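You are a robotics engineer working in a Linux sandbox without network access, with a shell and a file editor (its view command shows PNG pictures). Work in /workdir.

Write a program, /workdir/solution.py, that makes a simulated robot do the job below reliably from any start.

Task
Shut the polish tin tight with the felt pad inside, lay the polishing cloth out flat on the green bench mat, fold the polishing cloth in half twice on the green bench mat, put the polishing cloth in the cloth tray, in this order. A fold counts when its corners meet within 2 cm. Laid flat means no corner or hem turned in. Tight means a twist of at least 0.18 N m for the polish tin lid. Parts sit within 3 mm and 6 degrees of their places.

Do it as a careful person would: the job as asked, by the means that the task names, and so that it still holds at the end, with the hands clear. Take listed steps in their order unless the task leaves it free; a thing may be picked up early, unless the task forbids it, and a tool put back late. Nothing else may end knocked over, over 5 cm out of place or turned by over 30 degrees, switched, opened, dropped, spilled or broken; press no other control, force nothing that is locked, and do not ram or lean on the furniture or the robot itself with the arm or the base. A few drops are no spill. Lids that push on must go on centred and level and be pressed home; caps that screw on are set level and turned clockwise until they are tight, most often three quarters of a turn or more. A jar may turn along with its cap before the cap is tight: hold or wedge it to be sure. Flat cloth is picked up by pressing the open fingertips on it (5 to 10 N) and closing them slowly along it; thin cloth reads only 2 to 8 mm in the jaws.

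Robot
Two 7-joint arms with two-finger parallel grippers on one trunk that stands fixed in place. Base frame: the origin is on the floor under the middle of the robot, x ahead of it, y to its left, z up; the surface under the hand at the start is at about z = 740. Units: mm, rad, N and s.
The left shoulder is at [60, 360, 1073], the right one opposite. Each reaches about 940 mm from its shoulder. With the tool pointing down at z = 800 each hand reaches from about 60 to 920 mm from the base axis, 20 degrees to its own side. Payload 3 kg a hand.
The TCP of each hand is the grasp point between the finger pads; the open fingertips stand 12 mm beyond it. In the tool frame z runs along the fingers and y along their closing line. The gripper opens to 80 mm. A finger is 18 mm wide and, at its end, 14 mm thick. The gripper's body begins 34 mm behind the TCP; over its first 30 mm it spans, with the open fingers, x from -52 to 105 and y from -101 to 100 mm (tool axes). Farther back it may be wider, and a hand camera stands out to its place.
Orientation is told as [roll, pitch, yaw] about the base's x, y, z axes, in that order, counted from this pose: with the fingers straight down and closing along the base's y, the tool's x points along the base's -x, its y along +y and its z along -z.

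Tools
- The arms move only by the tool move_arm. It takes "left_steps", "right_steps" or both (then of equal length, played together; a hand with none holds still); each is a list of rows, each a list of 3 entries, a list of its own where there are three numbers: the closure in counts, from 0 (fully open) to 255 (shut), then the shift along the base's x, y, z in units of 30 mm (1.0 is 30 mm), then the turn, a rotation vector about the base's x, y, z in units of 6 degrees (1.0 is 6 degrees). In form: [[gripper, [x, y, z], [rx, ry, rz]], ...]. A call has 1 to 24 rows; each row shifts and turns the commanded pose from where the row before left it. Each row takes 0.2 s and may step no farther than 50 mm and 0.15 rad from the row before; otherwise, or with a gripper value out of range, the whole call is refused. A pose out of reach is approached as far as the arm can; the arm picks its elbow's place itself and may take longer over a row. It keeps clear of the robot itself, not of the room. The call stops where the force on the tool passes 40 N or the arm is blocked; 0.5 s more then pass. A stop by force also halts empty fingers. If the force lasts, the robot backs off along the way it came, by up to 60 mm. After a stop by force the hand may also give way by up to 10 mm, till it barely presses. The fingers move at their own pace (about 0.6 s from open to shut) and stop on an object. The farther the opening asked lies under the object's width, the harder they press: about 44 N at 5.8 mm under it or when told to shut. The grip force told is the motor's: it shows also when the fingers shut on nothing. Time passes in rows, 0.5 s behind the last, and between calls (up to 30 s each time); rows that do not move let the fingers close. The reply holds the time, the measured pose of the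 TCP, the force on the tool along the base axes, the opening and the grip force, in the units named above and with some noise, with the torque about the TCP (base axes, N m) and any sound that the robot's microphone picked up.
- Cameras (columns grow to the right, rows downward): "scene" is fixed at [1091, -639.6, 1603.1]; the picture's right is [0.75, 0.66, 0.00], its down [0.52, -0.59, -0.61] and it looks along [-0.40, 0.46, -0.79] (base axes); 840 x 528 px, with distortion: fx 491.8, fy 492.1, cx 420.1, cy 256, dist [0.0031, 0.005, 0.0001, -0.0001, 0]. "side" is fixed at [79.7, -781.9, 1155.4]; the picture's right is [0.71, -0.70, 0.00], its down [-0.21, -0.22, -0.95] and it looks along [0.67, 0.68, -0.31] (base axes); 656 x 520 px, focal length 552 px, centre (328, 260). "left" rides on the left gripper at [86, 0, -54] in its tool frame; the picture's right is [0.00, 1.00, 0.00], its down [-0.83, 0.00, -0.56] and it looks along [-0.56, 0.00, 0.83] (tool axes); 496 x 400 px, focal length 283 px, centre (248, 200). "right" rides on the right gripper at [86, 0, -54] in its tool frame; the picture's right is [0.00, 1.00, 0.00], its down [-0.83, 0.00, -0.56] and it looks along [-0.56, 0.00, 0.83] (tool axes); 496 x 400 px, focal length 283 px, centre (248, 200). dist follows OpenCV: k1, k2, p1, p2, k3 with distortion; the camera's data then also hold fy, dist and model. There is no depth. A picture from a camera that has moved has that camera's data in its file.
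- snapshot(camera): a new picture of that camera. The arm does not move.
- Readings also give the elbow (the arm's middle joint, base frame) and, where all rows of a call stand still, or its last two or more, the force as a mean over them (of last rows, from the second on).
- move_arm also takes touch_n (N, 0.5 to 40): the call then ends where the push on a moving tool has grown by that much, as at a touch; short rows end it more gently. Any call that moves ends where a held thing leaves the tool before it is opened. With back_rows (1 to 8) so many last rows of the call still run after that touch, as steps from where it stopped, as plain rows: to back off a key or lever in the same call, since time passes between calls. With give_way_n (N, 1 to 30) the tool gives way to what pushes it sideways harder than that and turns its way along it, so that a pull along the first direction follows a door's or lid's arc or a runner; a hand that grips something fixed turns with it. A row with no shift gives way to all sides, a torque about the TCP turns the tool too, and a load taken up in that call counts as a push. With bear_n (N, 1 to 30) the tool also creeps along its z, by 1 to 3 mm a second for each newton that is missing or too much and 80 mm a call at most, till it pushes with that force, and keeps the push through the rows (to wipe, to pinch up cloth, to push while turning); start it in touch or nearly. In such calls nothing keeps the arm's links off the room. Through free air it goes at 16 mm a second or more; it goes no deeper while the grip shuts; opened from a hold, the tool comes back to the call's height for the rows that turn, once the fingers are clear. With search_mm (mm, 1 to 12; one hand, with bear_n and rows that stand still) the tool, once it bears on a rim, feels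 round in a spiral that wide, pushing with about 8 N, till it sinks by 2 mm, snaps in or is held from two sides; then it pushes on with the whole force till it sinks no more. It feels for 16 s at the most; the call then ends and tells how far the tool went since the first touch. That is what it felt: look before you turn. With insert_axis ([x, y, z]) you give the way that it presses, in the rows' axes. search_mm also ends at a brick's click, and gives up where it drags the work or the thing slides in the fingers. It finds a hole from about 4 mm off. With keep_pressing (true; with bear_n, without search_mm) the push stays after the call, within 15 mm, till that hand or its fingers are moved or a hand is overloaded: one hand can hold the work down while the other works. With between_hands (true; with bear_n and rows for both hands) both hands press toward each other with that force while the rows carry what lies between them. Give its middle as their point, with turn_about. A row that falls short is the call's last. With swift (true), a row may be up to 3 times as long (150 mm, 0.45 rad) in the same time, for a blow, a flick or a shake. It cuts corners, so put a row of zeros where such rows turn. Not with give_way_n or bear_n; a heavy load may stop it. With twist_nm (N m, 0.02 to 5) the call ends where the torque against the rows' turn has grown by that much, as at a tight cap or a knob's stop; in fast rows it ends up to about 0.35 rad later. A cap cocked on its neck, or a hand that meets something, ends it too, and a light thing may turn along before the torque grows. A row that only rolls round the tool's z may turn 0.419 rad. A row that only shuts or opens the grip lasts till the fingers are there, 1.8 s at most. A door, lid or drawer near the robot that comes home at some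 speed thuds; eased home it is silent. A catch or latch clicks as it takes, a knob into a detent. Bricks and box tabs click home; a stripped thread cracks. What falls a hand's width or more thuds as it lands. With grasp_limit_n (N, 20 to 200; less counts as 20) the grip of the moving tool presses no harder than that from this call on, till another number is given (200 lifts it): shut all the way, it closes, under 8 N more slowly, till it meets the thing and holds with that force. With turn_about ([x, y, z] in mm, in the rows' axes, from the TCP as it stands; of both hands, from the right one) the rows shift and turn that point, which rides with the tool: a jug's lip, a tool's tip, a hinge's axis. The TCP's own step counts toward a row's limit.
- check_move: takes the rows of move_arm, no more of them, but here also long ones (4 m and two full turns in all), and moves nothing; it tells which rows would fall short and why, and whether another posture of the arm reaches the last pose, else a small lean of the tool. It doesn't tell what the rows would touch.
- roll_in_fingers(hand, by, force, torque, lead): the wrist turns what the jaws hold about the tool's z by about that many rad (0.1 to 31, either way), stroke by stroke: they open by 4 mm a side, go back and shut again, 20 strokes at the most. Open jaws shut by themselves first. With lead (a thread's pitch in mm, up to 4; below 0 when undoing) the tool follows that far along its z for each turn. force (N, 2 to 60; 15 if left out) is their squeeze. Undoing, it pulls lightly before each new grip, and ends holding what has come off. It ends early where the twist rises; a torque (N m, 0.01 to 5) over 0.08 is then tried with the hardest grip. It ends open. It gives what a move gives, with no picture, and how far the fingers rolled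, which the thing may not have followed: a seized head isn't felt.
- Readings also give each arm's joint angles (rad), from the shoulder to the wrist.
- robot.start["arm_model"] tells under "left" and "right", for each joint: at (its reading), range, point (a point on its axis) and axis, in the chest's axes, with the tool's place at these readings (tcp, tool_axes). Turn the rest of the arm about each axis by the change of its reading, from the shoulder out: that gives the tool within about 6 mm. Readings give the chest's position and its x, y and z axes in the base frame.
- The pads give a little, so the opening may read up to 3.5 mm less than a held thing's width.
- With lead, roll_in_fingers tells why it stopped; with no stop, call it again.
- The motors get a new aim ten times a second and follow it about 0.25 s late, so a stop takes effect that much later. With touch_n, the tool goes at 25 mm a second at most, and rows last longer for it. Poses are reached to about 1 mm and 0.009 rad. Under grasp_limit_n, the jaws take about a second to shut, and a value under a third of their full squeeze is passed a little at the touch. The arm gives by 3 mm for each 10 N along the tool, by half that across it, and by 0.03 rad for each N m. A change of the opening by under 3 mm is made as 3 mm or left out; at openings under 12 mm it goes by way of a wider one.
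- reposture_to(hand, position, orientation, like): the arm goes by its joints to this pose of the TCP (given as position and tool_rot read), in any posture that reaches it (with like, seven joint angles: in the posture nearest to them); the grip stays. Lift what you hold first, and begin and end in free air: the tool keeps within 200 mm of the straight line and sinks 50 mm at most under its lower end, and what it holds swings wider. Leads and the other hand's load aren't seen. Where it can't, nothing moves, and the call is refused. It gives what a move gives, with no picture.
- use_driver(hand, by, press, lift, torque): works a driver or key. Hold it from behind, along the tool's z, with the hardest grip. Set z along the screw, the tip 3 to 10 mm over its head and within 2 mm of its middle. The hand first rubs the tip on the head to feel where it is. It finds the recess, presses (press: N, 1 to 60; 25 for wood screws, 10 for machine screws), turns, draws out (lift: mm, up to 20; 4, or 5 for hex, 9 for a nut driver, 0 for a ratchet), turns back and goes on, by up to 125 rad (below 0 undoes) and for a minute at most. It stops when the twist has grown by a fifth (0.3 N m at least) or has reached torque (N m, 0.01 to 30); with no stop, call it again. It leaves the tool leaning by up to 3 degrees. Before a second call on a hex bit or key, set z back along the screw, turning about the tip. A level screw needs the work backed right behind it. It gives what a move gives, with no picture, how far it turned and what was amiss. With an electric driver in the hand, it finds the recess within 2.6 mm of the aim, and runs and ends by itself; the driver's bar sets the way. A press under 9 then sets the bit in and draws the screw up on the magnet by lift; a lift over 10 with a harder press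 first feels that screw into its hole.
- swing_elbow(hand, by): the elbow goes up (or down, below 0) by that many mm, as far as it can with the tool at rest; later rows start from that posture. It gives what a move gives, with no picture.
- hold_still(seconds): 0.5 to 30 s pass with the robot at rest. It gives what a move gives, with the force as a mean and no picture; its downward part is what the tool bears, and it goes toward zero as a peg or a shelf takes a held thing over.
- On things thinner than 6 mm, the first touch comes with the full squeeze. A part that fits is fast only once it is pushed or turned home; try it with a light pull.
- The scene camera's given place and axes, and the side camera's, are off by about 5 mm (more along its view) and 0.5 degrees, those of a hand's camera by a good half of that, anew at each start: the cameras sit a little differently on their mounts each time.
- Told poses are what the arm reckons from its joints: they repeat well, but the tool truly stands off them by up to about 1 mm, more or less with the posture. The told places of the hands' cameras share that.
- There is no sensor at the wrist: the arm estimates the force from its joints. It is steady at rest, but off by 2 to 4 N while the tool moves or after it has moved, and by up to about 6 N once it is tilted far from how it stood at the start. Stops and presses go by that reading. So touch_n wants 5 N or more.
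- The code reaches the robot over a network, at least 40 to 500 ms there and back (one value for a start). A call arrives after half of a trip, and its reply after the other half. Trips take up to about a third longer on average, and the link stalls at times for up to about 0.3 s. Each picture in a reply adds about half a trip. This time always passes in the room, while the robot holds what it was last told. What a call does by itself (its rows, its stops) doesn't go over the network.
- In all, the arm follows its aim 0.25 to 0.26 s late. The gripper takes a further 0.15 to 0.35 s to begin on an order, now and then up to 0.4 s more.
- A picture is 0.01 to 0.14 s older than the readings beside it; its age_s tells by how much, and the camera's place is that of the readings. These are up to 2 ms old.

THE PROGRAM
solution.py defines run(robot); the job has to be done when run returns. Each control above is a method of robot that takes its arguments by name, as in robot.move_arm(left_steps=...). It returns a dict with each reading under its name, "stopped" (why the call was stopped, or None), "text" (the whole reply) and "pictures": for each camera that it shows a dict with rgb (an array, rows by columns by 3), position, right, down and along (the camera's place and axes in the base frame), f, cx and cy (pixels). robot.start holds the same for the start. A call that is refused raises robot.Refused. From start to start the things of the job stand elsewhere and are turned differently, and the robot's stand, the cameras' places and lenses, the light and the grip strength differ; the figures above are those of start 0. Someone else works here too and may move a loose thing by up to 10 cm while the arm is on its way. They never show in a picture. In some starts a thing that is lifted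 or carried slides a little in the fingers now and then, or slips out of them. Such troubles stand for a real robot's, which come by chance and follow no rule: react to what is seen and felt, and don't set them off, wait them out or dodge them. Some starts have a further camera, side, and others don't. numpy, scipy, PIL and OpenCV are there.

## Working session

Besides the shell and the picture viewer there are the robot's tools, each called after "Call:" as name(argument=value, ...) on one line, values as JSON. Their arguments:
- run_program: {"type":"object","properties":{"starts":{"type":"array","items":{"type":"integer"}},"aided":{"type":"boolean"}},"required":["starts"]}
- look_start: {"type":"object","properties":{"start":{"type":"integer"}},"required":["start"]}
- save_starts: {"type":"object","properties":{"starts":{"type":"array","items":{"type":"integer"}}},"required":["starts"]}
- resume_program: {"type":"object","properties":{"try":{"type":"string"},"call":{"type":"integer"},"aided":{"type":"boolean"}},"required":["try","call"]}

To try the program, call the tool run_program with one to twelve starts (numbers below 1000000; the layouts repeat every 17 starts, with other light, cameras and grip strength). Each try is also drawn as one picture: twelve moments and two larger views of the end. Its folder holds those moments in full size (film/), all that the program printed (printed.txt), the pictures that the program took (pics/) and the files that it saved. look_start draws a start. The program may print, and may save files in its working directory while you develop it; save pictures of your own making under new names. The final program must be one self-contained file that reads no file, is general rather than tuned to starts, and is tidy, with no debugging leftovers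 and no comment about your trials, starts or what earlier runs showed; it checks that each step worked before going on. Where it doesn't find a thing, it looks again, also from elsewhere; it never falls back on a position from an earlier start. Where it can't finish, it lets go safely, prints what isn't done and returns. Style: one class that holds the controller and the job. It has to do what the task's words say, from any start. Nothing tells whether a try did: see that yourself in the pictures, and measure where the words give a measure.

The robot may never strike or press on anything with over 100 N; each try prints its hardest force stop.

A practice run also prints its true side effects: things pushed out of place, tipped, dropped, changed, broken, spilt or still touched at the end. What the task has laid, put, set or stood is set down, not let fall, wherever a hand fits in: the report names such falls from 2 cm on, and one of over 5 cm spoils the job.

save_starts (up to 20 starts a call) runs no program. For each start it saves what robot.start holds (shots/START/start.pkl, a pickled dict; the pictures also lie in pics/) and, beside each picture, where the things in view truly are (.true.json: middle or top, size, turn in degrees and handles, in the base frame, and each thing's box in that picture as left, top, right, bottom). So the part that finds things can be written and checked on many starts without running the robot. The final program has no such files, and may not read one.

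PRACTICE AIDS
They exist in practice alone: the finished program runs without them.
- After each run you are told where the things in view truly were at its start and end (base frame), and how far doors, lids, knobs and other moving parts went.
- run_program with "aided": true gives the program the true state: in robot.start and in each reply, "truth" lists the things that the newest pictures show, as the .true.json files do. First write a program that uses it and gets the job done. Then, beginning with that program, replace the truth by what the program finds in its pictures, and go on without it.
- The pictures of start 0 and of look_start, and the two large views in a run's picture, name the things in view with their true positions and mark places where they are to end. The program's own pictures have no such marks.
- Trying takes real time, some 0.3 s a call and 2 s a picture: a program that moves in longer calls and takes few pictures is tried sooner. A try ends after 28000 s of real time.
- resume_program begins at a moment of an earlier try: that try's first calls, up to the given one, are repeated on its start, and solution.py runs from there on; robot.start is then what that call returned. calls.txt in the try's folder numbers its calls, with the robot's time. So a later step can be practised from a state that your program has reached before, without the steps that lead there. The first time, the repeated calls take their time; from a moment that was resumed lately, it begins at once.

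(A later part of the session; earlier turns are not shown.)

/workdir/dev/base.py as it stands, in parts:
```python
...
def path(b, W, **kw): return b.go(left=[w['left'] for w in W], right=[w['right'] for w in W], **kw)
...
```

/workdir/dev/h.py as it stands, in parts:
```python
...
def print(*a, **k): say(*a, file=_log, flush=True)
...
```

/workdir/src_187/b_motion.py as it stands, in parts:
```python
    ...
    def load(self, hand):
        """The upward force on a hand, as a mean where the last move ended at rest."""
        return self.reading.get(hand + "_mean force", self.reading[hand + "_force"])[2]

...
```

Call:
run_program(starts=[190,191,192,193,194,195,196,197,198,199,200,201])

```text
start 190: the program ran to its end; ended at 447 s after 219 calls; force stops 2, the hardest at 40 N; side effects: none; picture: runs/188_start190/film.png
truly, at the start (base frame, mm): polish tin middle [674.0, 214.0, 760.0], turned -89.0 degrees; felt pad middle [747.0, 285.0, 746.0], turned -83.0 degrees; polish tin lid middle [827.0, 219.0, 746.0], turned -91.0 degrees; polishing cloth middle [765.0, -29.0, 759.0], its own corners [[660.0, 30.0, 745.0], [696.0, -147.0, 745.0], [853.0, -96.0, 745.0], [822.0, 88.0, 745.0]], 33% lying open; green bench mat top [765.0, -50.0, 744.0], turned -90.0 degrees; cloth tray top [765.0, -415.0, 744.0], turned -90.0 degrees; cloth tray middle [765.0, -415.0, 755.0], turned -90.0 degrees
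truly, at the end (base frame, mm): polish tin middle [682.0, 207.0, 760.0], turned -105.0 degrees; felt pad middle [681.0, 208.0, 773.0], turned -98.0 degrees; polish tin lid middle [682.0, 207.0, 776.0], turned -115.0 degrees; polishing cloth middle [763.0, -414.0, 750.0], its own corners [[680.0, -333.0, 749.0], [683.0, -333.0, 746.0], [695.0, -330.0, 746.0], [686.0, -328.0, 748.0]], 25% lying open; green bench mat top [765.0, -50.0, 744.0], turned -90.0 degrees; cloth tray top [765.0, -415.0, 744.0], turned -90.0 degrees; cloth tray middle [765.0, -415.0, 755.0], turned -90.0 degrees

start 191: the program ran to its end; ended at 398 s after 225 calls; force stops 0; side effects: none; picture: runs/188_start191/film.png
truly, at the start (base frame, mm): polish tin middle [658.0, 248.0, 760.0], turned -102.0 degrees; felt pad middle [732.0, 352.0, 746.0], turned -63.0 degrees; polish tin lid middle [756.0, 230.0, 746.0], turned -118.0 degrees; polishing cloth middle [765.0, -29.0, 759.0], its own corners [[660.0, 30.0, 745.0], [696.0, -147.0, 745.0], [853.0, -96.0, 745.0], [822.0, 88.0, 745.0]], 33% lying open; green bench mat top [765.0, -50.0, 744.0], turned -90.0 degrees; cloth tray top [765.0, -415.0, 744.0], turned -90.0 degrees; cloth tray middle [765.0, -415.0, 755.0], turned -90.0 degrees
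truly, at the end (base frame, mm): polish tin middle [673.0, 243.0, 760.0], turned -151.0 degrees; felt pad middle [674.0, 242.0, 773.0], turned -112.0 degrees; polish tin lid middle [673.0, 243.0, 776.0], turned -175.0 degrees; polishing cloth middle [759.0, -413.0, 751.0], its own corners [[693.0, -330.0, 750.0], [684.0, -335.0, 746.0], [693.0, -333.0, 747.0], [702.0, -331.0, 748.0]], 25% lying open; green bench mat top [765.0, -50.0, 744.0], turned -90.0 degrees; cloth tray top [765.0, -415.0, 744.0], turned -90.0 degrees; cloth tray middle [765.0, -415.0, 755.0], turned -90.0 degrees

start 192: the program ran to its end; ended at 459 s after 250 calls; force stops 1, the hardest at 40 N; side effects: none; picture: runs/188_start192/film.png
truly, at the start (base frame, mm): polish tin middle [634.0, 258.0, 760.0], turned -80.0 degrees; felt pad middle [857.0, 349.0, 746.0], turned -60.0 degrees; polish tin lid middle [849.0, 231.0, 746.0], turned -92.0 degrees; polishing cloth middle [765.0, -29.0, 759.0], its own corners [[660.0, 30.0, 745.0], [696.0, -147.0, 745.0], [853.0, -97.0, 745.0], [822.0, 87.0, 745.0]], 33% lying open; green bench mat top [765.0, -50.0, 744.0], turned -90.0 degrees; cloth tray top [765.0, -415.0, 744.0], turned -90.0 degrees
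truly, at the end (base frame, mm): polish tin middle [649.0, 261.0, 760.0], turned -91.0 degrees; felt pad middle [650.0, 262.0, 773.0], turned -71.0 degrees; polish tin lid middle [649.0, 261.0, 776.0], turned -113.0 degrees; polishing cloth middle [770.0, -416.0, 750.0], its own corners [[707.0, -316.0, 750.0], [707.0, -323.0, 746.0], [718.0, -324.0, 746.0], [708.0, -317.0, 748.0]], 26% lying open; green bench mat top [765.0, -50.0, 744.0], turned -90.0 degrees; cloth tray top [765.0, -415.0, 744.0], turned -90.0 degrees; cloth tray middle [765.0, -415.0, 755.0], turned -90.0 degrees

start 193: the program ran to its end; ended at 337 s after 195 calls; force stops 1, the hardest at 40 N; side effects: none; picture: runs/188_start193/film.png
truly, at the start (base frame, mm): polish tin middle [665.0, 236.0, 760.0], turned -109.0 degrees; felt pad middle [769.0, 316.0, 746.0], turned -82.0 degrees; polish tin lid middle [804.0, 225.0, 746.0], turned -89.0 degrees; polishing cloth middle [765.0, -29.0, 759.0], its own corners [[660.0, 30.0, 745.0], [696.0, -147.0, 745.0], [853.0, -96.0, 745.0], [822.0, 88.0, 745.0]], 33% lying open; green bench mat top [765.0, -50.0, 744.0], turned -90.0 degrees; cloth tray top [765.0, -415.0, 744.0], turned -90.0 degrees; cloth tray middle [765.0, -415.0, 755.0], turned -90.0 degrees
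truly, at the end (base frame, mm): polish tin middle [683.0, 233.0, 760.0], turned -130.0 degrees; felt pad middle [684.0, 233.0, 773.0], turned -103.0 degrees; polish tin lid middle [683.0, 233.0, 776.0], turned -117.0 degrees; polishing cloth middle [763.0, -413.0, 749.0], its own corners [[684.0, -335.0, 750.0], [678.0, -338.0, 746.0], [687.0, -330.0, 747.0], [682.0, -329.0, 748.0]], 27% lying open; green bench mat top [765.0, -50.0, 744.0], turned -90.0 degrees; cloth tray top [765.0, -415.0, 744.0], turned -90.0 degrees; cloth tray middle [765.0, -415.0, 755.0], turned -90.0 degrees

start 194: the program ran to its end; ended at 477 s after 241 calls; force stops 1, the hardest at 40 N; side effects: none; picture: runs/188_start194/film.png
truly, at the start (base frame, mm): polish tin middle [677.0, 253.0, 760.0], turned -60.0 degrees; felt pad middle [742.0, 377.0, 746.0], turned -62.0 degrees; polish tin lid middle [825.0, 229.0, 746.0], turned -93.0 degrees; polishing cloth middle [765.0, -29.0, 759.0], its own corners [[660.0, 30.0, 745.0], [696.0, -147.0, 745.0], [853.0, -97.0, 745.0], [822.0, 87.0, 745.0]], 33% lying open; cloth tray top [765.0, -415.0, 744.0], turned -90.0 degrees; cloth tray middle [765.0, -415.0, 755.0], turned -90.0 degrees
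truly, at the end (base frame, mm): polish tin middle [696.0, 241.0, 760.0], turned -82.0 degrees; felt pad middle [697.0, 240.0, 773.0], turned -83.0 degrees; polish tin lid middle [696.0, 241.0, 776.0], turned -124.0 degrees; polishing cloth middle [764.0, -417.0, 749.0], its own corners [[681.0, -331.0, 750.0], [675.0, -344.0, 745.0], [685.0, -344.0, 747.0], [685.0, -332.0, 748.0]], 25% lying open; green bench mat top [765.0, -50.0, 744.0], turned -90.0 degrees; cloth tray top [765.0, -415.0, 744.0], turned -90.0 degrees; cloth tray middle [765.0, -415.0, 755.0], turned -90.0 degrees

start 195: the program ran to its end; ended at 409 s after 226 calls; force stops 2, the hardest at 40 N; side effects: none; picture: runs/188_start195/film.png
truly, at the start (base frame, mm): polish tin middle [643.0, 227.0, 760.0], turned -96.0 degrees; felt pad middle [763.0, 354.0, 746.0], turned -60.0 degrees; polish tin lid middle [762.0, 238.0, 746.0], turned -73.0 degrees; polishing cloth middle [765.0, -29.0, 759.0], its own corners [[660.0, 30.0, 745.0], [696.0, -147.0, 745.0], [853.0, -96.0, 745.0], [822.0, 88.0, 745.0]], 33% lying open; green bench mat top [765.0, -50.0, 744.0], turned -90.0 degrees; cloth tray top [765.0, -415.0, 744.0], turned -90.0 degrees; cloth tray middle [765.0, -415.0, 755.0], turned -90.0 degrees
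truly, at the end (base frame, mm): polish tin middle [661.0, 222.0, 760.0], turned -131.0 degrees; felt pad middle [663.0, 222.0, 773.0], turned -95.0 degrees; polish tin lid middle [661.0, 222.0, 776.0], turned -115.0 degrees; polishing cloth middle [763.0, -412.0, 749.0], its own corners [[686.0, -331.0, 750.0], [679.0, -339.0, 745.0], [682.0, -326.0, 745.0], [684.0, -328.0, 747.0]], 27% lying open; green bench mat top [765.0, -50.0, 744.0], turned -90.0 degrees; cloth tray top [765.0, -415.0, 744.0], turned -90.0 degrees; cloth tray middle [765.0, -415.0, 755.0], turned -90.0 degrees

start 196: the program ran to its end; ended at 406 s after 225 calls; force stops 0; side effects: none; picture: runs/188_start196/film.png
truly, at the start (base frame, mm): polish tin middle [662.0, 237.0, 760.0], turned -115.0 degrees; felt pad middle [740.0, 241.0, 746.0], turned -95.0 degrees; polish tin lid middle [840.0, 257.0, 746.0], turned -87.0 degrees; polishing cloth middle [765.0, -29.0, 759.0], its own corners [[660.0, 30.0, 745.0], [696.0, -147.0, 745.0], [853.0, -96.0, 745.0], [822.0, 88.0, 745.0]], 33% lying open; green bench mat top [765.0, -50.0, 744.0], turned -90.0 degrees; cloth tray top [765.0, -415.0, 744.0], turned -90.0 degrees
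truly, at the end (base frame, mm): polish tin middle [683.0, 232.0, 760.0], turned -129.0 degrees; felt pad middle [684.0, 233.0, 773.0], turned -109.0 degrees; polish tin lid middle [683.0, 232.0, 776.0], turned -109.0 degrees; polishing cloth middle [769.0, -411.0, 750.0], its own corners [[706.0, -311.0, 750.0], [705.0, -318.0, 746.0], [716.0, -318.0, 746.0], [706.0, -313.0, 748.0]], 26% lying open; green bench mat top [765.0, -50.0, 744.0], turned -90.0 degrees; cloth tray top [765.0, -415.0, 744.0], turned -90.0 degrees; cloth tray middle [765.0, -415.0, 755.0], turned -90.0 degrees

start 197: the program ran to its end; ended at 450 s after 228 calls; force stops 0; side effects: none; picture: runs/188_start197/film.png
truly, at the start (base frame, mm): polish tin middle [641.0, 261.0, 760.0], turned -126.0 degrees; felt pad middle [688.0, 371.0, 746.0], turned -117.0 degrees; polish tin lid middle [797.0, 219.0, 746.0], turned -83.0 degrees; polishing cloth middle [765.0, -29.0, 759.0], its own corners [[660.0, 30.0, 745.0], [696.0, -147.0, 745.0], [853.0, -96.0, 745.0], [822.0, 88.0, 745.0]], 33% lying open; green bench mat top [765.0, -50.0, 744.0], turned -90.0 degrees; cloth tray top [765.0, -415.0, 744.0], turned -90.0 degrees; cloth tray middle [765.0, -415.0, 755.0], turned -90.0 degrees
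truly, at the end (base frame, mm): polish tin middle [653.0, 261.0, 760.0], turned -137.0 degrees; felt pad middle [656.0, 262.0, 773.0], turned -128.0 degrees; polish tin lid middle [653.0, 261.0, 776.0], turned -103.0 degrees; polishing cloth middle [764.0, -410.0, 749.0], its own corners [[690.0, -321.0, 750.0], [686.0, -332.0, 746.0], [696.0, -320.0, 746.0], [692.0, -318.0, 747.0]], 27% lying open; green bench mat top [765.0, -50.0, 744.0], turned -90.0 degrees; cloth tray top [765.0, -415.0, 744.0], turned -90.0 degrees; cloth tray middle [765.0, -415.0, 755.0], turned -90.0 degrees

start 198: the program ran to its end; ended at 394 s after 205 calls; force stops 1, the hardest at 40 N; side effects: none; picture: runs/188_start198/film.png
truly, at the start (base frame, mm): polish tin middle [745.0, 230.0, 760.0], turned -119.0 degrees; felt pad middle [833.0, 360.0, 746.0], turned -63.0 degrees; polish tin lid middle [849.0, 232.0, 746.0], turned -77.0 degrees; polishing cloth middle [765.0, -29.0, 759.0], its own corners [[660.0, 30.0, 745.0], [696.0, -147.0, 745.0], [853.0, -96.0, 745.0], [822.0, 88.0, 745.0]], 33% lying open; green bench mat top [765.0, -50.0, 744.0], turned -90.0 degrees; cloth tray top [765.0, -415.0, 744.0], turned -90.0 degrees; cloth tray middle [765.0, -415.0, 755.0], turned -90.0 degrees
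truly, at the end (base frame, mm): polish tin middle [759.0, 227.0, 760.0], turned -141.0 degrees; felt pad middle [760.0, 227.0, 773.0], turned -85.0 degrees; polish tin lid middle [759.0, 227.0, 776.0], turned -108.0 degrees; polishing cloth middle [758.0, -416.0, 749.0], its own corners [[690.0, -331.0, 750.0], [671.0, -335.0, 746.0], [682.0, -327.0, 746.0], [690.0, -330.0, 749.0]], 26% lying open; green bench mat top [765.0, -50.0, 744.0], turned -90.0 degrees; cloth tray top [765.0, -415.0, 744.0], turned -90.0 degrees; cloth tray middle [765.0, -415.0, 755.0], turned -90.0 degrees

start 199: the program ran to its end; ended at 506 s after 272 calls; force stops 2, the hardest at 40 N; side effects: none; picture: runs/188_start199/film.png
truly, at the start (base frame, mm): polish tin middle [654.0, 242.0, 760.0], turned -108.0 degrees; felt pad middle [735.0, 303.0, 746.0], turned -108.0 degrees; polish tin lid middle [850.0, 252.0, 746.0], turned -105.0 degrees; polishing cloth middle [765.0, -29.0, 759.0], its own corners [[660.0, 30.0, 745.0], [696.0, -147.0, 745.0], [853.0, -96.0, 745.0], [822.0, 88.0, 745.0]], 33% lying open; green bench mat top [765.0, -50.0, 744.0], turned -90.0 degrees; cloth tray top [765.0, -415.0, 744.0], turned -90.0 degrees; cloth tray middle [765.0, -415.0, 755.0], turned -90.0 degrees
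truly, at the end (base frame, mm): polish tin middle [677.0, 236.0, 760.0], turned -136.0 degrees; felt pad middle [677.0, 237.0, 773.0], turned -136.0 degrees; polish tin lid middle [677.0, 236.0, 776.0], turned -151.0 degrees; polishing cloth middle [761.0, -417.0, 749.0], its own corners [[683.0, -330.0, 750.0], [680.0, -337.0, 746.0], [694.0, -334.0, 747.0], [684.0, -330.0, 749.0]], 25% lying open; green bench mat top [765.0, -50.0, 744.0], turned -90.0 degrees; cloth tray top [765.0, -415.0, 744.0], turned -90.0 degrees; cloth tray middle [765.0, -415.0, 755.0], turned -90.0 degrees

start 200: the program ran to its end; ended at 382 s after 213 calls; force stops 0; side effects: none; picture: runs/188_start200/film.png
truly, at the start (base frame, mm): polish tin middle [729.0, 239.0, 760.0], turned -95.0 degrees; felt pad middle [846.0, 340.0, 746.0], turned -59.0 degrees; polish tin lid middle [824.0, 233.0, 746.0], turned -81.0 degrees; polishing cloth middle [765.0, -29.0, 759.0], its own corners [[660.0, 30.0, 745.0], [696.0, -147.0, 745.0], [853.0, -96.0, 745.0], [822.0, 88.0, 745.0]], 33% lying open; green bench mat top [765.0, -50.0, 744.0], turned -90.0 degrees; cloth tray top [765.0, -415.0, 744.0], turned -90.0 degrees; cloth tray middle [765.0, -415.0, 755.0], turned -90.0 degrees
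truly, at the end (base frame, mm): polish tin middle [748.0, 235.0, 760.0], turned -122.0 degrees; felt pad middle [749.0, 234.0, 773.0], turned -85.0 degrees; polish tin lid middle [748.0, 235.0, 776.0], turned -115.0 degrees; polishing cloth middle [765.0, -416.0, 748.0], its own corners [[690.0, -323.0, 748.0], [692.0, -324.0, 745.0], [700.0, -325.0, 747.0], [705.0, -324.0, 748.0]], 27% lying open; green bench mat top [765.0, -50.0, 744.0], turned -90.0 degrees; cloth tray top [765.0, -415.0, 744.0], turned -90.0 degrees; cloth tray middle [765.0, -415.0, 755.0], turned -90.0 degrees

start 201: the program ran to its end; ended at 435 s after 228 calls; force stops 1, the hardest at 40 N; side effects: none; picture: runs/188_start201/film.png
truly, at the start (base frame, mm): polish tin middle [645.0, 238.0, 760.0], turned -65.0 degrees; felt pad middle [679.0, 353.0, 746.0], turned -54.0 degrees; polish tin lid middle [832.0, 255.0, 746.0], turned -79.0 degrees; polishing cloth middle [765.0, -29.0, 759.0], its own corners [[660.0, 30.0, 745.0], [696.0, -147.0, 745.0], [853.0, -96.0, 745.0], [822.0, 88.0, 745.0]], 33% lying open; green bench mat top [765.0, -50.0, 744.0], turned -90.0 degrees; cloth tray top [765.0, -415.0, 744.0], turned -90.0 degrees; cloth tray middle [765.0, -415.0, 755.0], turned -90.0 degrees
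truly, at the end (base frame, mm): polish tin middle [655.0, 234.0, 760.0], turned -88.0 degrees; felt pad middle [656.0, 233.0, 773.0], turned -77.0 degrees; polish tin lid middle [655.0, 234.0, 776.0], turned -107.0 degrees; polishing cloth middle [765.0, -422.0, 751.0], its own corners [[693.0, -326.0, 750.0], [696.0, -335.0, 746.0], [706.0, -332.0, 747.0], [700.0, -329.0, 748.0]], 26% lying open; green bench mat top [765.0, -50.0, 744.0], turned -90.0 degrees; cloth tray top [765.0, -415.0, 744.0], turned -90.0 degrees; cloth tray middle [765.0, -415.0, 755.0], turned -90.0 degrees
```

```bash
cd /workdir; cp solution.py fallback_188.py; cp -r src src_188; python - <<'E'
import numpy as np, itertools
R={190:[[680,-333,749],[683,-333,746],[695,-330,746],[686,-328,748]],
191:[[693,-330,750],[684,-335,746],[693,-333,747],[702,-331,748]],
192:[[707,-316,750],[707,-323,746],[718,-324,746],[708,-317,748]],
193:[[684,-335,750],[678,-338,746],[687,-330,747],[682,-329,748]],
194:[[681,-331,750],[675,-344,745],[685,-344,747],[685,-332,748]],
195:[[686,-331,750],[679,-339,745],[682,-326,745],[684,-328,747]],
196:[[706,-311,750],[705,-318,746],[716,-318,746],[706,-313,748]],
197:[[690,-321,750],[686,-332,746],[696,-320,746],[692,-318,747]],
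198:[[690,-331,750],[671,-335,746],[682,-327,746],[690,-330,749]],
199:[[683,-330,750],[680,-337,746],[694,-334,747],[684,-330,749]],
200:[[690,-323,748],[692,-324,745],[700,-325,747],[705,-324,748]],
201:[[693,-326,750],[696,-335,746],[706,-332,747],[700,-329,748]]}
for k,P in R.items():
    P=np.array(P,float); print(k, round(max(np.linalg.norm(a-b) for a,b in itertools.combinations(P,2)),1), round(max(np.linalg.norm((a-b)[:2]) for a,b in itertools.combinations(P,2)),1))
E
for r in runs/188_*; do echo $r "$(cat $r/printed.txt | head -5)"; done; ls runs/188_start190 runs/188_start190/film; python - <<'E'
import cv2,glob,numpy as np
print(cv2.imread('/workdir/runs/188_start190/film.png').shape)
E
```

```text
190 15.6 15.3
191 18.5 18.4
192 14.2 13.6
193 12.1 12.0
194 15.9 15.6
195 13.3 13.3
196 12.8 12.2
197 15.6 15.6
198 19.9 19.6
199 14.4 14.3
200 15.0 15.0
201 14.6 14.3
runs/188_start190 
runs/188_start191 
runs/188_start192 
runs/188_start193 
runs/188_start194 
runs/188_start195 
runs/188_start196 
runs/188_start197 
runs/188_start198 
runs/188_start199 
runs/188_start200 
runs/188_start201 
runs/188_start190:
calls.txt
film
film.png
pics
printed.txt
solution.py

runs/188_start190/film:
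00_0s.png
01_24s.png
02_41s.png
03_63s.png
04_100s.png
05_135s.png
06_160s.png
07_201s.png
08_254s.png
09_318s.png
10_376s.png
11_447s.png
(1000, 1280, 3)
```

View /workdir/runs/188_start198/film.png

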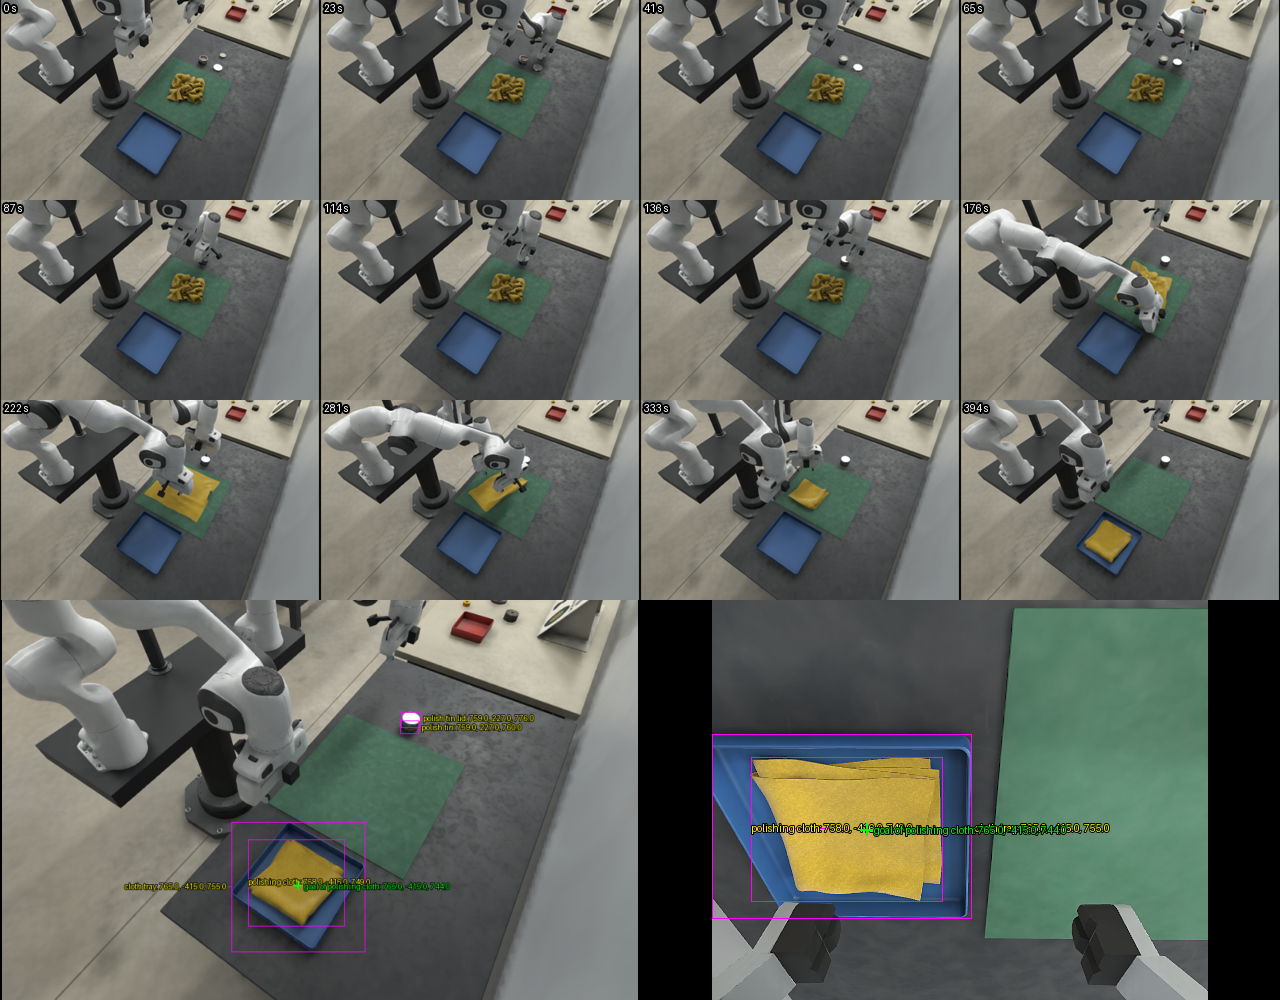

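```bash
cd /workdir; ls runs/188_start190/pics | grep png | tr '\n' ' '; cat > dev/flat.py <<'E'
import sys,glob,json,cv2,numpy as np,os
def plan(f,low=(545,-260),high=(985,180),z=745.5):
    c=json.load(open(f[:-4]+'.json')); im=cv2.imread(f)
    X,Y=np.meshgrid(np.arange(high[0],low[0],-1.4),np.arange(high[1],low[1],-1.4),indexing='ij')
    P=np.dstack([X,Y,np.full_like(X,z)])-c['position']
    d=P@np.array(c['along']); u=c['cx']+c['f']*(P@np.array(c['right']))/d; v=c['cy']+c['f']*(P@np.array(c['down']))/d
    return cv2.remap(im,u.astype('f4'),v.astype('f4'),cv2.INTER_LINEAR)
rows=[]
for r in sorted(glob.glob(f'/workdir/runs/{sys.argv[1]}_start*')):
    F=sorted(glob.glob(r+'/pics/*_left.png')+glob.glob(r+'/pics/*_right.png'))
    pick=None
    for i,f in enumerate(F):
        c=json.load(open(f[:-4]+'.json'))
        if f.endswith('left.png') and i>5 and F[i-1].endswith('right.png') and F[min(i+1,len(F)-1)].endswith('right.png') and 940<c['position'][2]<975 and 150<c['position'][1]<260 and 700<c['position'][0]<790 and abs(c['right'][0])>0.9: pick=F[i-1]
    im=plan(pick) if pick else np.zeros((315,315,3),'u1')
    cv2.putText(im,r[-3:]+' '+os.path.basename(pick or '-'),(4,14),0,0.45,(255,255,255),1); rows.append(im)
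while len(rows)%4: rows.append(rows[0]*0)
cv2.imwrite('/workdir/v/m.png',np.vstack([np.hstack(rows[i:i+4]) for i in range(0,len(rows),4)]))
E
python dev/flat.py 188
```

```text
000_left.png 000_right.png 000_scene.png 000_side.png 002_right.png 005_right.png 007_left.png 009_left.png 012_left.png 015_left.png 022_left.png 032_left.png 035_left.png 037_left.png 052_left.png 054_left.png 062_left.png 078_left.png 084_left.png 091_left.png 097_left.png 102_left.png 105_right.png 111_right.png 113_right.png 119_right.png 122_right.png 128_right.png 130_right.png 136_right.png 142_right.png 148_right.png 153_right.png 159_right.png 165_right.png 170_right.png 173_left.png 174_right.png 189_right.png 191_left.png 192_right.png 197_right.png 200_left.png 201_right.png 203_left.png 226_right.png 228_left.png 230_right.png 233_right.png 248_right.png 250_right.png 255_right.png 257_right.png 
```

View /workdir/v/m.png

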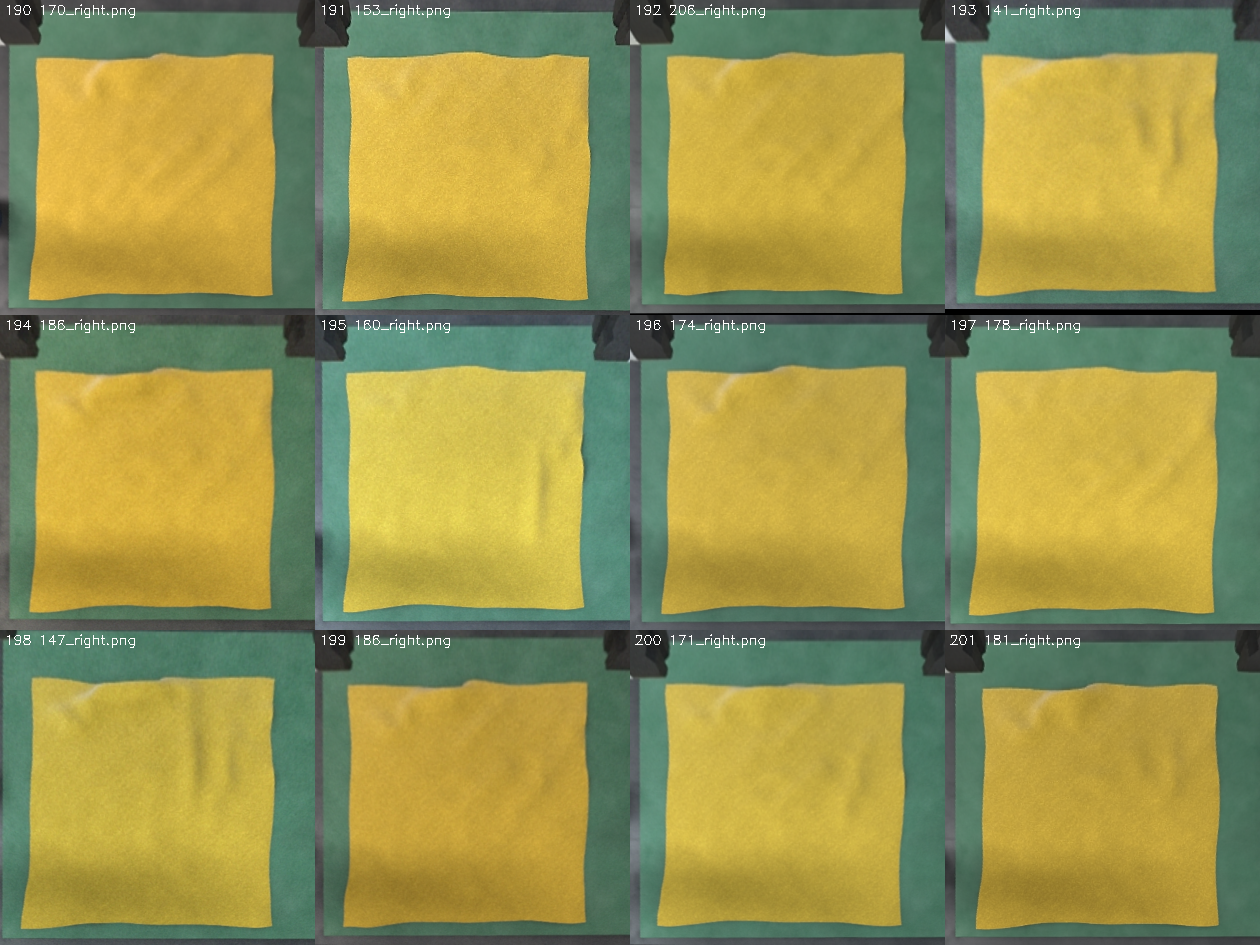

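Call:
run_program(starts=[202,203,204,205,206,207,208,209,210,211,212,213])

```text
start 202: the program ran to its end; ended at 400 s after 208 calls; force stops 1, the hardest at 40 N; side effects: none; picture: runs/189_start202/film.png
truly, at the start (base frame, mm): polish tin middle [726.0, 248.0, 760.0], turned -79.0 degrees; felt pad middle [793.0, 366.0, 746.0], turned -71.0 degrees; polish tin lid middle [855.0, 244.0, 746.0], turned -110.0 degrees; polishing cloth middle [765.0, -29.0, 759.0], its own corners [[660.0, 30.0, 745.0], [696.0, -147.0, 745.0], [853.0, -96.0, 745.0], [822.0, 88.0, 745.0]], 33% lying open; green bench mat top [765.0, -50.0, 744.0], turned -90.0 degrees; cloth tray top [765.0, -415.0, 744.0], turned -90.0 degrees; cloth tray middle [765.0, -415.0, 755.0], turned -90.0 degrees
truly, at the end (base frame, mm): polish tin middle [738.0, 244.0, 760.0], turned -108.0 degrees; felt pad middle [740.0, 243.0, 773.0], turned -101.0 degrees; polish tin lid middle [738.0, 244.0, 776.0], turned -146.0 degrees; polishing cloth middle [762.0, -413.0, 749.0], its own corners [[681.0, -331.0, 750.0], [679.0, -334.0, 746.0], [690.0, -329.0, 747.0], [685.0, -329.0, 748.0]], 26% lying open; green bench mat top [765.0, -50.0, 744.0], turned -90.0 degrees; cloth tray top [765.0, -415.0, 744.0], turned -90.0 degrees; cloth tray middle [765.0, -415.0, 755.0], turned -90.0 degrees

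start 203: the program ran to its end; ended at 417 s after 214 calls; force stops 0; side effects: none; picture: runs/189_start203/film.png
truly, at the start (base frame, mm): polish tin middle [697.0, 284.0, 760.0], turned -88.0 degrees; felt pad middle [760.0, 357.0, 746.0], turned -83.0 degrees; polish tin lid middle [804.0, 240.0, 746.0], turned -113.0 degrees; polishing cloth middle [765.0, -29.0, 759.0], its own corners [[660.0, 30.0, 745.0], [696.0, -147.0, 745.0], [853.0, -97.0, 745.0], [822.0, 87.0, 745.0]], 33% lying open; green bench mat top [765.0, -50.0, 744.0], turned -90.0 degrees; cloth tray top [765.0, -415.0, 744.0], turned -90.0 degrees; cloth tray middle [765.0, -415.0, 755.0], turned -90.0 degrees
truly, at the end (base frame, mm): polish tin middle [709.0, 288.0, 760.0], turned -106.0 degrees; felt pad middle [710.0, 290.0, 773.0], turned -102.0 degrees; polish tin lid middle [709.0, 288.0, 776.0], turned -138.0 degrees; polishing cloth middle [761.0, -414.0, 749.0], its own corners [[676.0, -333.0, 750.0], [679.0, -336.0, 746.0], [687.0, -332.0, 746.0], [683.0, -330.0, 748.0]], 26% lying open; green bench mat top [765.0, -50.0, 744.0], turned -90.0 degrees; cloth tray top [765.0, -415.0, 744.0], turned -90.0 degrees; cloth tray middle [765.0, -415.0, 755.0], turned -90.0 degrees

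start 204: the program ran to its end; ended at 416 s after 232 calls; force stops 0; side effects: none; picture: runs/189_start204/film.png
truly, at the start (base frame, mm): polish tin middle [674.0, 251.0, 760.0], turned -78.0 degrees; felt pad middle [795.0, 379.0, 746.0], turned -65.0 degrees; polish tin lid middle [816.0, 240.0, 746.0], turned -101.0 degrees; polishing cloth middle [765.0, -29.0, 759.0], its own corners [[660.0, 30.0, 745.0], [696.0, -147.0, 745.0], [853.0, -96.0, 745.0], [822.0, 88.0, 745.0]], 33% lying open; green bench mat top [765.0, -50.0, 744.0], turned -90.0 degrees; cloth tray top [765.0, -415.0, 744.0], turned -90.0 degrees; cloth tray middle [765.0, -415.0, 755.0], turned -90.0 degrees
truly, at the end (base frame, mm): polish tin middle [688.0, 247.0, 760.0], turned -97.0 degrees; felt pad middle [690.0, 246.0, 773.0], turned -84.0 degrees; polish tin lid middle [688.0, 247.0, 776.0], turned -126.0 degrees; polishing cloth middle [761.0, -418.0, 750.0], its own corners [[684.0, -329.0, 750.0], [677.0, -333.0, 745.0], [697.0, -330.0, 746.0], [698.0, -327.0, 748.0]], 25% lying open; green bench mat top [765.0, -50.0, 744.0], turned -90.0 degrees; cloth tray top [765.0, -415.0, 744.0], turned -90.0 degrees; cloth tray middle [765.0, -415.0, 755.0], turned -90.0 degrees

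start 205: the program ran to its end; ended at 380 s after 201 calls; force stops 0; side effects: none; picture: runs/189_start205/film.png
truly, at the start (base frame, mm): polish tin middle [687.0, 235.0, 760.0], turned -112.0 degrees; felt pad middle [807.0, 321.0, 746.0], turned -122.0 degrees; polish tin lid middle [805.0, 237.0, 746.0], turned -76.0 degrees; polishing cloth middle [765.0, -29.0, 759.0], its own corners [[660.0, 30.0, 745.0], [696.0, -147.0, 745.0], [853.0, -96.0, 745.0], [822.0, 88.0, 745.0]], 33% lying open; green bench mat top [765.0, -50.0, 744.0], turned -90.0 degrees; cloth tray top [765.0, -415.0, 744.0], turned -90.0 degrees; cloth tray middle [765.0, -415.0, 755.0], turned -90.0 degrees
truly, at the end (base frame, mm): polish tin middle [699.0, 231.0, 760.0], turned -132.0 degrees; felt pad middle [700.0, 230.0, 773.0], turned -144.0 degrees; polish tin lid middle [699.0, 231.0, 776.0], turned -103.0 degrees; polishing cloth middle [761.0, -412.0, 750.0], its own corners [[685.0, -329.0, 750.0], [676.0, -336.0, 746.0], [687.0, -331.0, 747.0], [683.0, -329.0, 748.0]], 26% lying open; green bench mat top [765.0, -50.0, 744.0], turned -90.0 degrees; cloth tray top [765.0, -415.0, 744.0], turned -90.0 degrees; cloth tray middle [765.0, -415.0, 755.0], turned -90.0 degrees

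start 206: the program ran to its end; ended at 510 s after 244 calls; force stops 1, the hardest at 40 N; side effects: none; picture: runs/189_start206/film.png
truly, at the start (base frame, mm): polish tin middle [633.0, 241.0, 760.0], turned -107.0 degrees; felt pad middle [719.0, 248.0, 746.0], turned -114.0 degrees; polish tin lid middle [827.0, 230.0, 746.0], turned -102.0 degrees; polishing cloth middle [765.0, -29.0, 759.0], its own corners [[660.0, 30.0, 745.0], [696.0, -147.0, 745.0], [853.0, -96.0, 745.0], [822.0, 88.0, 745.0]], 33% lying open; green bench mat top [765.0, -50.0, 744.0], turned -90.0 degrees; cloth tray top [765.0, -415.0, 744.0], turned -90.0 degrees; cloth tray middle [765.0, -415.0, 755.0], turned -90.0 degrees
truly, at the end (base frame, mm): polish tin middle [647.0, 237.0, 760.0], turned -135.0 degrees; felt pad middle [648.0, 237.0, 773.0], turned -143.0 degrees; polish tin lid middle [647.0, 237.0, 776.0], turned -141.0 degrees; polishing cloth middle [760.0, -417.0, 749.0], its own corners [[684.0, -337.0, 750.0], [674.0, -336.0, 746.0], [678.0, -330.0, 746.0], [694.0, -334.0, 748.0]], 27% lying open; green bench mat top [765.0, -50.0, 744.0], turned -90.0 degrees; cloth tray top [765.0, -415.0, 744.0], turned -90.0 degrees; cloth tray middle [765.0, -415.0, 755.0], turned -90.0 degrees

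start 207: the program ran to its end; ended at 444 s after 253 calls; force stops 0; side effects: none; picture: runs/189_start207/film.png
truly, at the start (base frame, mm): polish tin middle [674.0, 214.0, 760.0], turned -89.0 degrees; felt pad middle [747.0, 285.0, 746.0], turned -83.0 degrees; polish tin lid middle [827.0, 219.0, 746.0], turned -91.0 degrees; polishing cloth middle [765.0, -29.0, 759.0], its own corners [[660.0, 30.0, 745.0], [696.0, -147.0, 745.0], [853.0, -97.0, 745.0], [822.0, 87.0, 745.0]], 33% lying open; green bench mat top [765.0, -50.0, 744.0], turned -90.0 degrees; cloth tray top [765.0, -415.0, 744.0], turned -90.0 degrees; cloth tray middle [765.0, -415.0, 755.0], turned -90.0 degrees
truly, at the end (base frame, mm): polish tin middle [690.0, 211.0, 760.0], turned -99.0 degrees; felt pad middle [690.0, 212.0, 773.0], turned -92.0 degrees; polish tin lid middle [690.0, 211.0, 776.0], turned -107.0 degrees; polishing cloth middle [762.0, -417.0, 749.0], its own corners [[682.0, -335.0, 750.0], [678.0, -335.0, 746.0], [684.0, -332.0, 747.0], [695.0, -331.0, 749.0]], 26% lying open; green bench mat top [765.0, -50.0, 744.0], turned -90.0 degrees; cloth tray top [765.0, -415.0, 744.0], turned -90.0 degrees; cloth tray middle [765.0, -415.0, 755.0], turned -90.0 degrees

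start 208: the program ran to its end; ended at 345 s after 189 calls; force stops 1, the hardest at 40 N; side effects: none; picture: runs/189_start208/film.png
truly, at the start (base frame, mm): polish tin middle [658.0, 248.0, 760.0], turned -102.0 degrees; felt pad middle [732.0, 352.0, 746.0], turned -63.0 degrees; polish tin lid middle [756.0, 230.0, 746.0], turned -118.0 degrees; polishing cloth middle [765.0, -29.0, 759.0], its own corners [[660.0, 30.0, 745.0], [696.0, -147.0, 745.0], [853.0, -96.0, 745.0], [822.0, 88.0, 745.0]], 33% lying open; green bench mat top [765.0, -50.0, 744.0], turned -90.0 degrees; cloth tray top [765.0, -415.0, 744.0], turned -90.0 degrees
truly, at the end (base frame, mm): polish tin middle [668.0, 246.0, 760.0], turned -123.0 degrees; felt pad middle [668.0, 245.0, 773.0], turned -84.0 degrees; polish tin lid middle [668.0, 246.0, 776.0], turned -147.0 degrees; polishing cloth middle [762.0, -415.0, 750.0], its own corners [[681.0, -329.0, 750.0], [682.0, -333.0, 746.0], [696.0, -332.0, 747.0], [689.0, -327.0, 748.0]], 25% lying open; green bench mat top [765.0, -50.0, 744.0], turned -90.0 degrees; cloth tray top [765.0, -415.0, 744.0], turned -90.0 degrees; cloth tray middle [765.0, -415.0, 755.0], turned -90.0 degrees

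start 209: the program ran to its end; ended at 463 s after 253 calls; force stops 1, the hardest at 40 N; side effects: none; picture: runs/189_start209/film.png
truly, at the start (base frame, mm): polish tin middle [634.0, 258.0, 760.0], turned -80.0 degrees; felt pad middle [857.0, 350.0, 746.0], turned -60.0 degrees; polish tin lid middle [848.0, 232.0, 746.0], turned -92.0 degrees; polishing cloth middle [765.0, -29.0, 759.0], its own corners [[660.0, 30.0, 745.0], [696.0, -147.0, 745.0], [853.0, -96.0, 745.0], [822.0, 88.0, 745.0]], 33% lying open; green bench mat top [765.0, -50.0, 744.0], turned -90.0 degrees; cloth tray top [765.0, -415.0, 744.0], turned -90.0 degrees; cloth tray middle [765.0, -415.0, 755.0], turned -90.0 degrees
truly, at the end (base frame, mm): polish tin middle [728.0, 220.0, 760.0], turned -145.0 degrees; felt pad middle [728.0, 218.0, 773.0], turned -127.0 degrees; polish tin lid middle [728.0, 220.0, 776.0], turned -168.0 degrees; polishing cloth middle [766.0, -420.0, 751.0], its own corners [[699.0, -322.0, 750.0], [696.0, -331.0, 746.0], [708.0, -329.0, 747.0], [704.0, -324.0, 748.0]], 25% lying open; green bench mat top [765.0, -50.0, 744.0], turned -90.0 degrees; cloth tray top [765.0, -415.0, 744.0], turned -90.0 degrees; cloth tray middle [765.0, -415.0, 755.0], turned -90.0 degrees

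start 210: the program ran to its end; ended at 394 s after 197 calls; force stops 1, the hardest at 40 N; side effects: none; picture: runs/189_start210/film.png
truly, at the start (base frame, mm): polish tin middle [665.0, 236.0, 760.0], turned -109.0 degrees; felt pad middle [769.0, 316.0, 746.0], turned -82.0 degrees; polish tin lid middle [804.0, 225.0, 746.0], turned -89.0 degrees; polishing cloth middle [765.0, -29.0, 759.0], its own corners [[660.0, 30.0, 745.0], [696.0, -147.0, 745.0], [853.0, -97.0, 745.0], [822.0, 87.0, 745.0]], 33% lying open; green bench mat top [765.0, -50.0, 744.0], turned -90.0 degrees; cloth tray top [765.0, -415.0, 744.0], turned -90.0 degrees
truly, at the end (base frame, mm): polish tin middle [685.0, 230.0, 760.0], turned -138.0 degrees; felt pad middle [685.0, 229.0, 773.0], turned -111.0 degrees; polish tin lid middle [685.0, 230.0, 776.0], turned -124.0 degrees; polishing cloth middle [762.0, -417.0, 748.0], its own corners [[678.0, -331.0, 750.0], [679.0, -339.0, 745.0], [684.0, -340.0, 747.0], [680.0, -334.0, 749.0]], 26% lying open; green bench mat top [765.0, -50.0, 744.0], turned -90.0 degrees; cloth tray top [765.0, -415.0, 744.0], turned -90.0 degrees; cloth tray middle [765.0, -415.0, 755.0], turned -90.0 degrees

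start 211: the program ran to its end; ended at 392 s after 211 calls; force stops 0; side effects: none; picture: runs/189_start211/film.png
truly, at the start (base frame, mm): polish tin middle [677.0, 254.0, 760.0], turned -60.0 degrees; felt pad middle [742.0, 377.0, 746.0], turned -62.0 degrees; polish tin lid middle [825.0, 229.0, 746.0], turned -93.0 degrees; polishing cloth middle [765.0, -29.0, 759.0], its own corners [[660.0, 30.0, 745.0], [696.0, -147.0, 745.0], [853.0, -96.0, 745.0], [822.0, 88.0, 745.0]], 33% lying open; green bench mat top [765.0, -50.0, 744.0], turned -90.0 degrees; cloth tray top [765.0, -415.0, 744.0], turned -90.0 degrees; cloth tray middle [765.0, -415.0, 755.0], turned -90.0 degrees
truly, at the end (base frame, mm): polish tin middle [741.0, 275.0, 760.0], turned -74.0 degrees; felt pad middle [741.0, 276.0, 773.0], turned -78.0 degrees; polish tin lid middle [741.0, 275.0, 776.0], turned -116.0 degrees; polishing cloth middle [764.0, -415.0, 749.0], its own corners [[682.0, -330.0, 750.0], [679.0, -333.0, 747.0], [701.0, -329.0, 746.0], [692.0, -327.0, 748.0]], 25% lying open; green bench mat top [765.0, -50.0, 744.0], turned -90.0 degrees; cloth tray top [765.0, -415.0, 744.0], turned -90.0 degrees; cloth tray middle [765.0, -415.0, 755.0], turned -90.0 degrees

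start 212: the program ran to its end; ended at 447 s after 228 calls; force stops 3, the hardest at 40 N; side effects: none; picture: runs/189_start212/film.png
truly, at the start (base frame, mm): polish tin middle [643.0, 227.0, 760.0], turned -96.0 degrees; felt pad middle [763.0, 354.0, 746.0], turned -60.0 degrees; polish tin lid middle [762.0, 238.0, 746.0], turned -73.0 degrees; polishing cloth middle [765.0, -29.0, 759.0], its own corners [[660.0, 30.0, 745.0], [696.0, -147.0, 745.0], [853.0, -96.0, 745.0], [822.0, 88.0, 745.0]], 33% lying open; green bench mat top [765.0, -50.0, 744.0], turned -90.0 degrees; cloth tray top [765.0, -415.0, 744.0], turned -90.0 degrees
truly, at the end (base frame, mm): polish tin middle [653.0, 219.0, 760.0], turned -114.0 degrees; felt pad middle [656.0, 218.0, 773.0], turned -77.0 degrees; polish tin lid middle [653.0, 219.0, 776.0], turned -98.0 degrees; polishing cloth middle [759.0, -419.0, 749.0], its own corners [[679.0, -328.0, 750.0], [681.0, -335.0, 745.0], [688.0, -337.0, 747.0], [683.0, -332.0, 748.0]], 25% lying open; green bench mat top [765.0, -50.0, 744.0], turned -90.0 degrees; cloth tray top [765.0, -415.0, 744.0], turned -90.0 degrees; cloth tray middle [765.0, -415.0, 755.0], turned -90.0 degrees

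start 213: the program ran to its end; ended at 560 s after 294 calls; force stops 0; side effects: none; picture: runs/189_start213/film.png
truly, at the start (base frame, mm): polish tin middle [662.0, 237.0, 760.0], turned -115.0 degrees; felt pad middle [740.0, 241.0, 746.0], turned -95.0 degrees; polish tin lid middle [840.0, 257.0, 746.0], turned -87.0 degrees; polishing cloth middle [765.0, -29.0, 759.0], its own corners [[660.0, 30.0, 745.0], [696.0, -147.0, 745.0], [853.0, -96.0, 745.0], [822.0, 88.0, 745.0]], 33% lying open; green bench mat top [765.0, -50.0, 744.0], turned -90.0 degrees; cloth tray top [765.0, -415.0, 744.0], turned -90.0 degrees; cloth tray middle [765.0, -415.0, 755.0], turned -90.0 degrees
truly, at the end (base frame, mm): polish tin middle [686.0, 232.0, 760.0], turned -143.0 degrees; felt pad middle [687.0, 232.0, 773.0], turned -129.0 degrees; polish tin lid middle [686.0, 232.0, 776.0], turned -139.0 degrees; polishing cloth middle [760.0, -417.0, 749.0], its own corners [[680.0, -331.0, 750.0], [679.0, -332.0, 745.0], [689.0, -332.0, 747.0], [693.0, -329.0, 748.0]], 25% lying open; green bench mat top [765.0, -50.0, 744.0], turned -90.0 degrees; cloth tray top [765.0, -415.0, 744.0], turned -90.0 degrees; cloth tray middle [765.0, -415.0, 755.0], turned -90.0 degrees
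```

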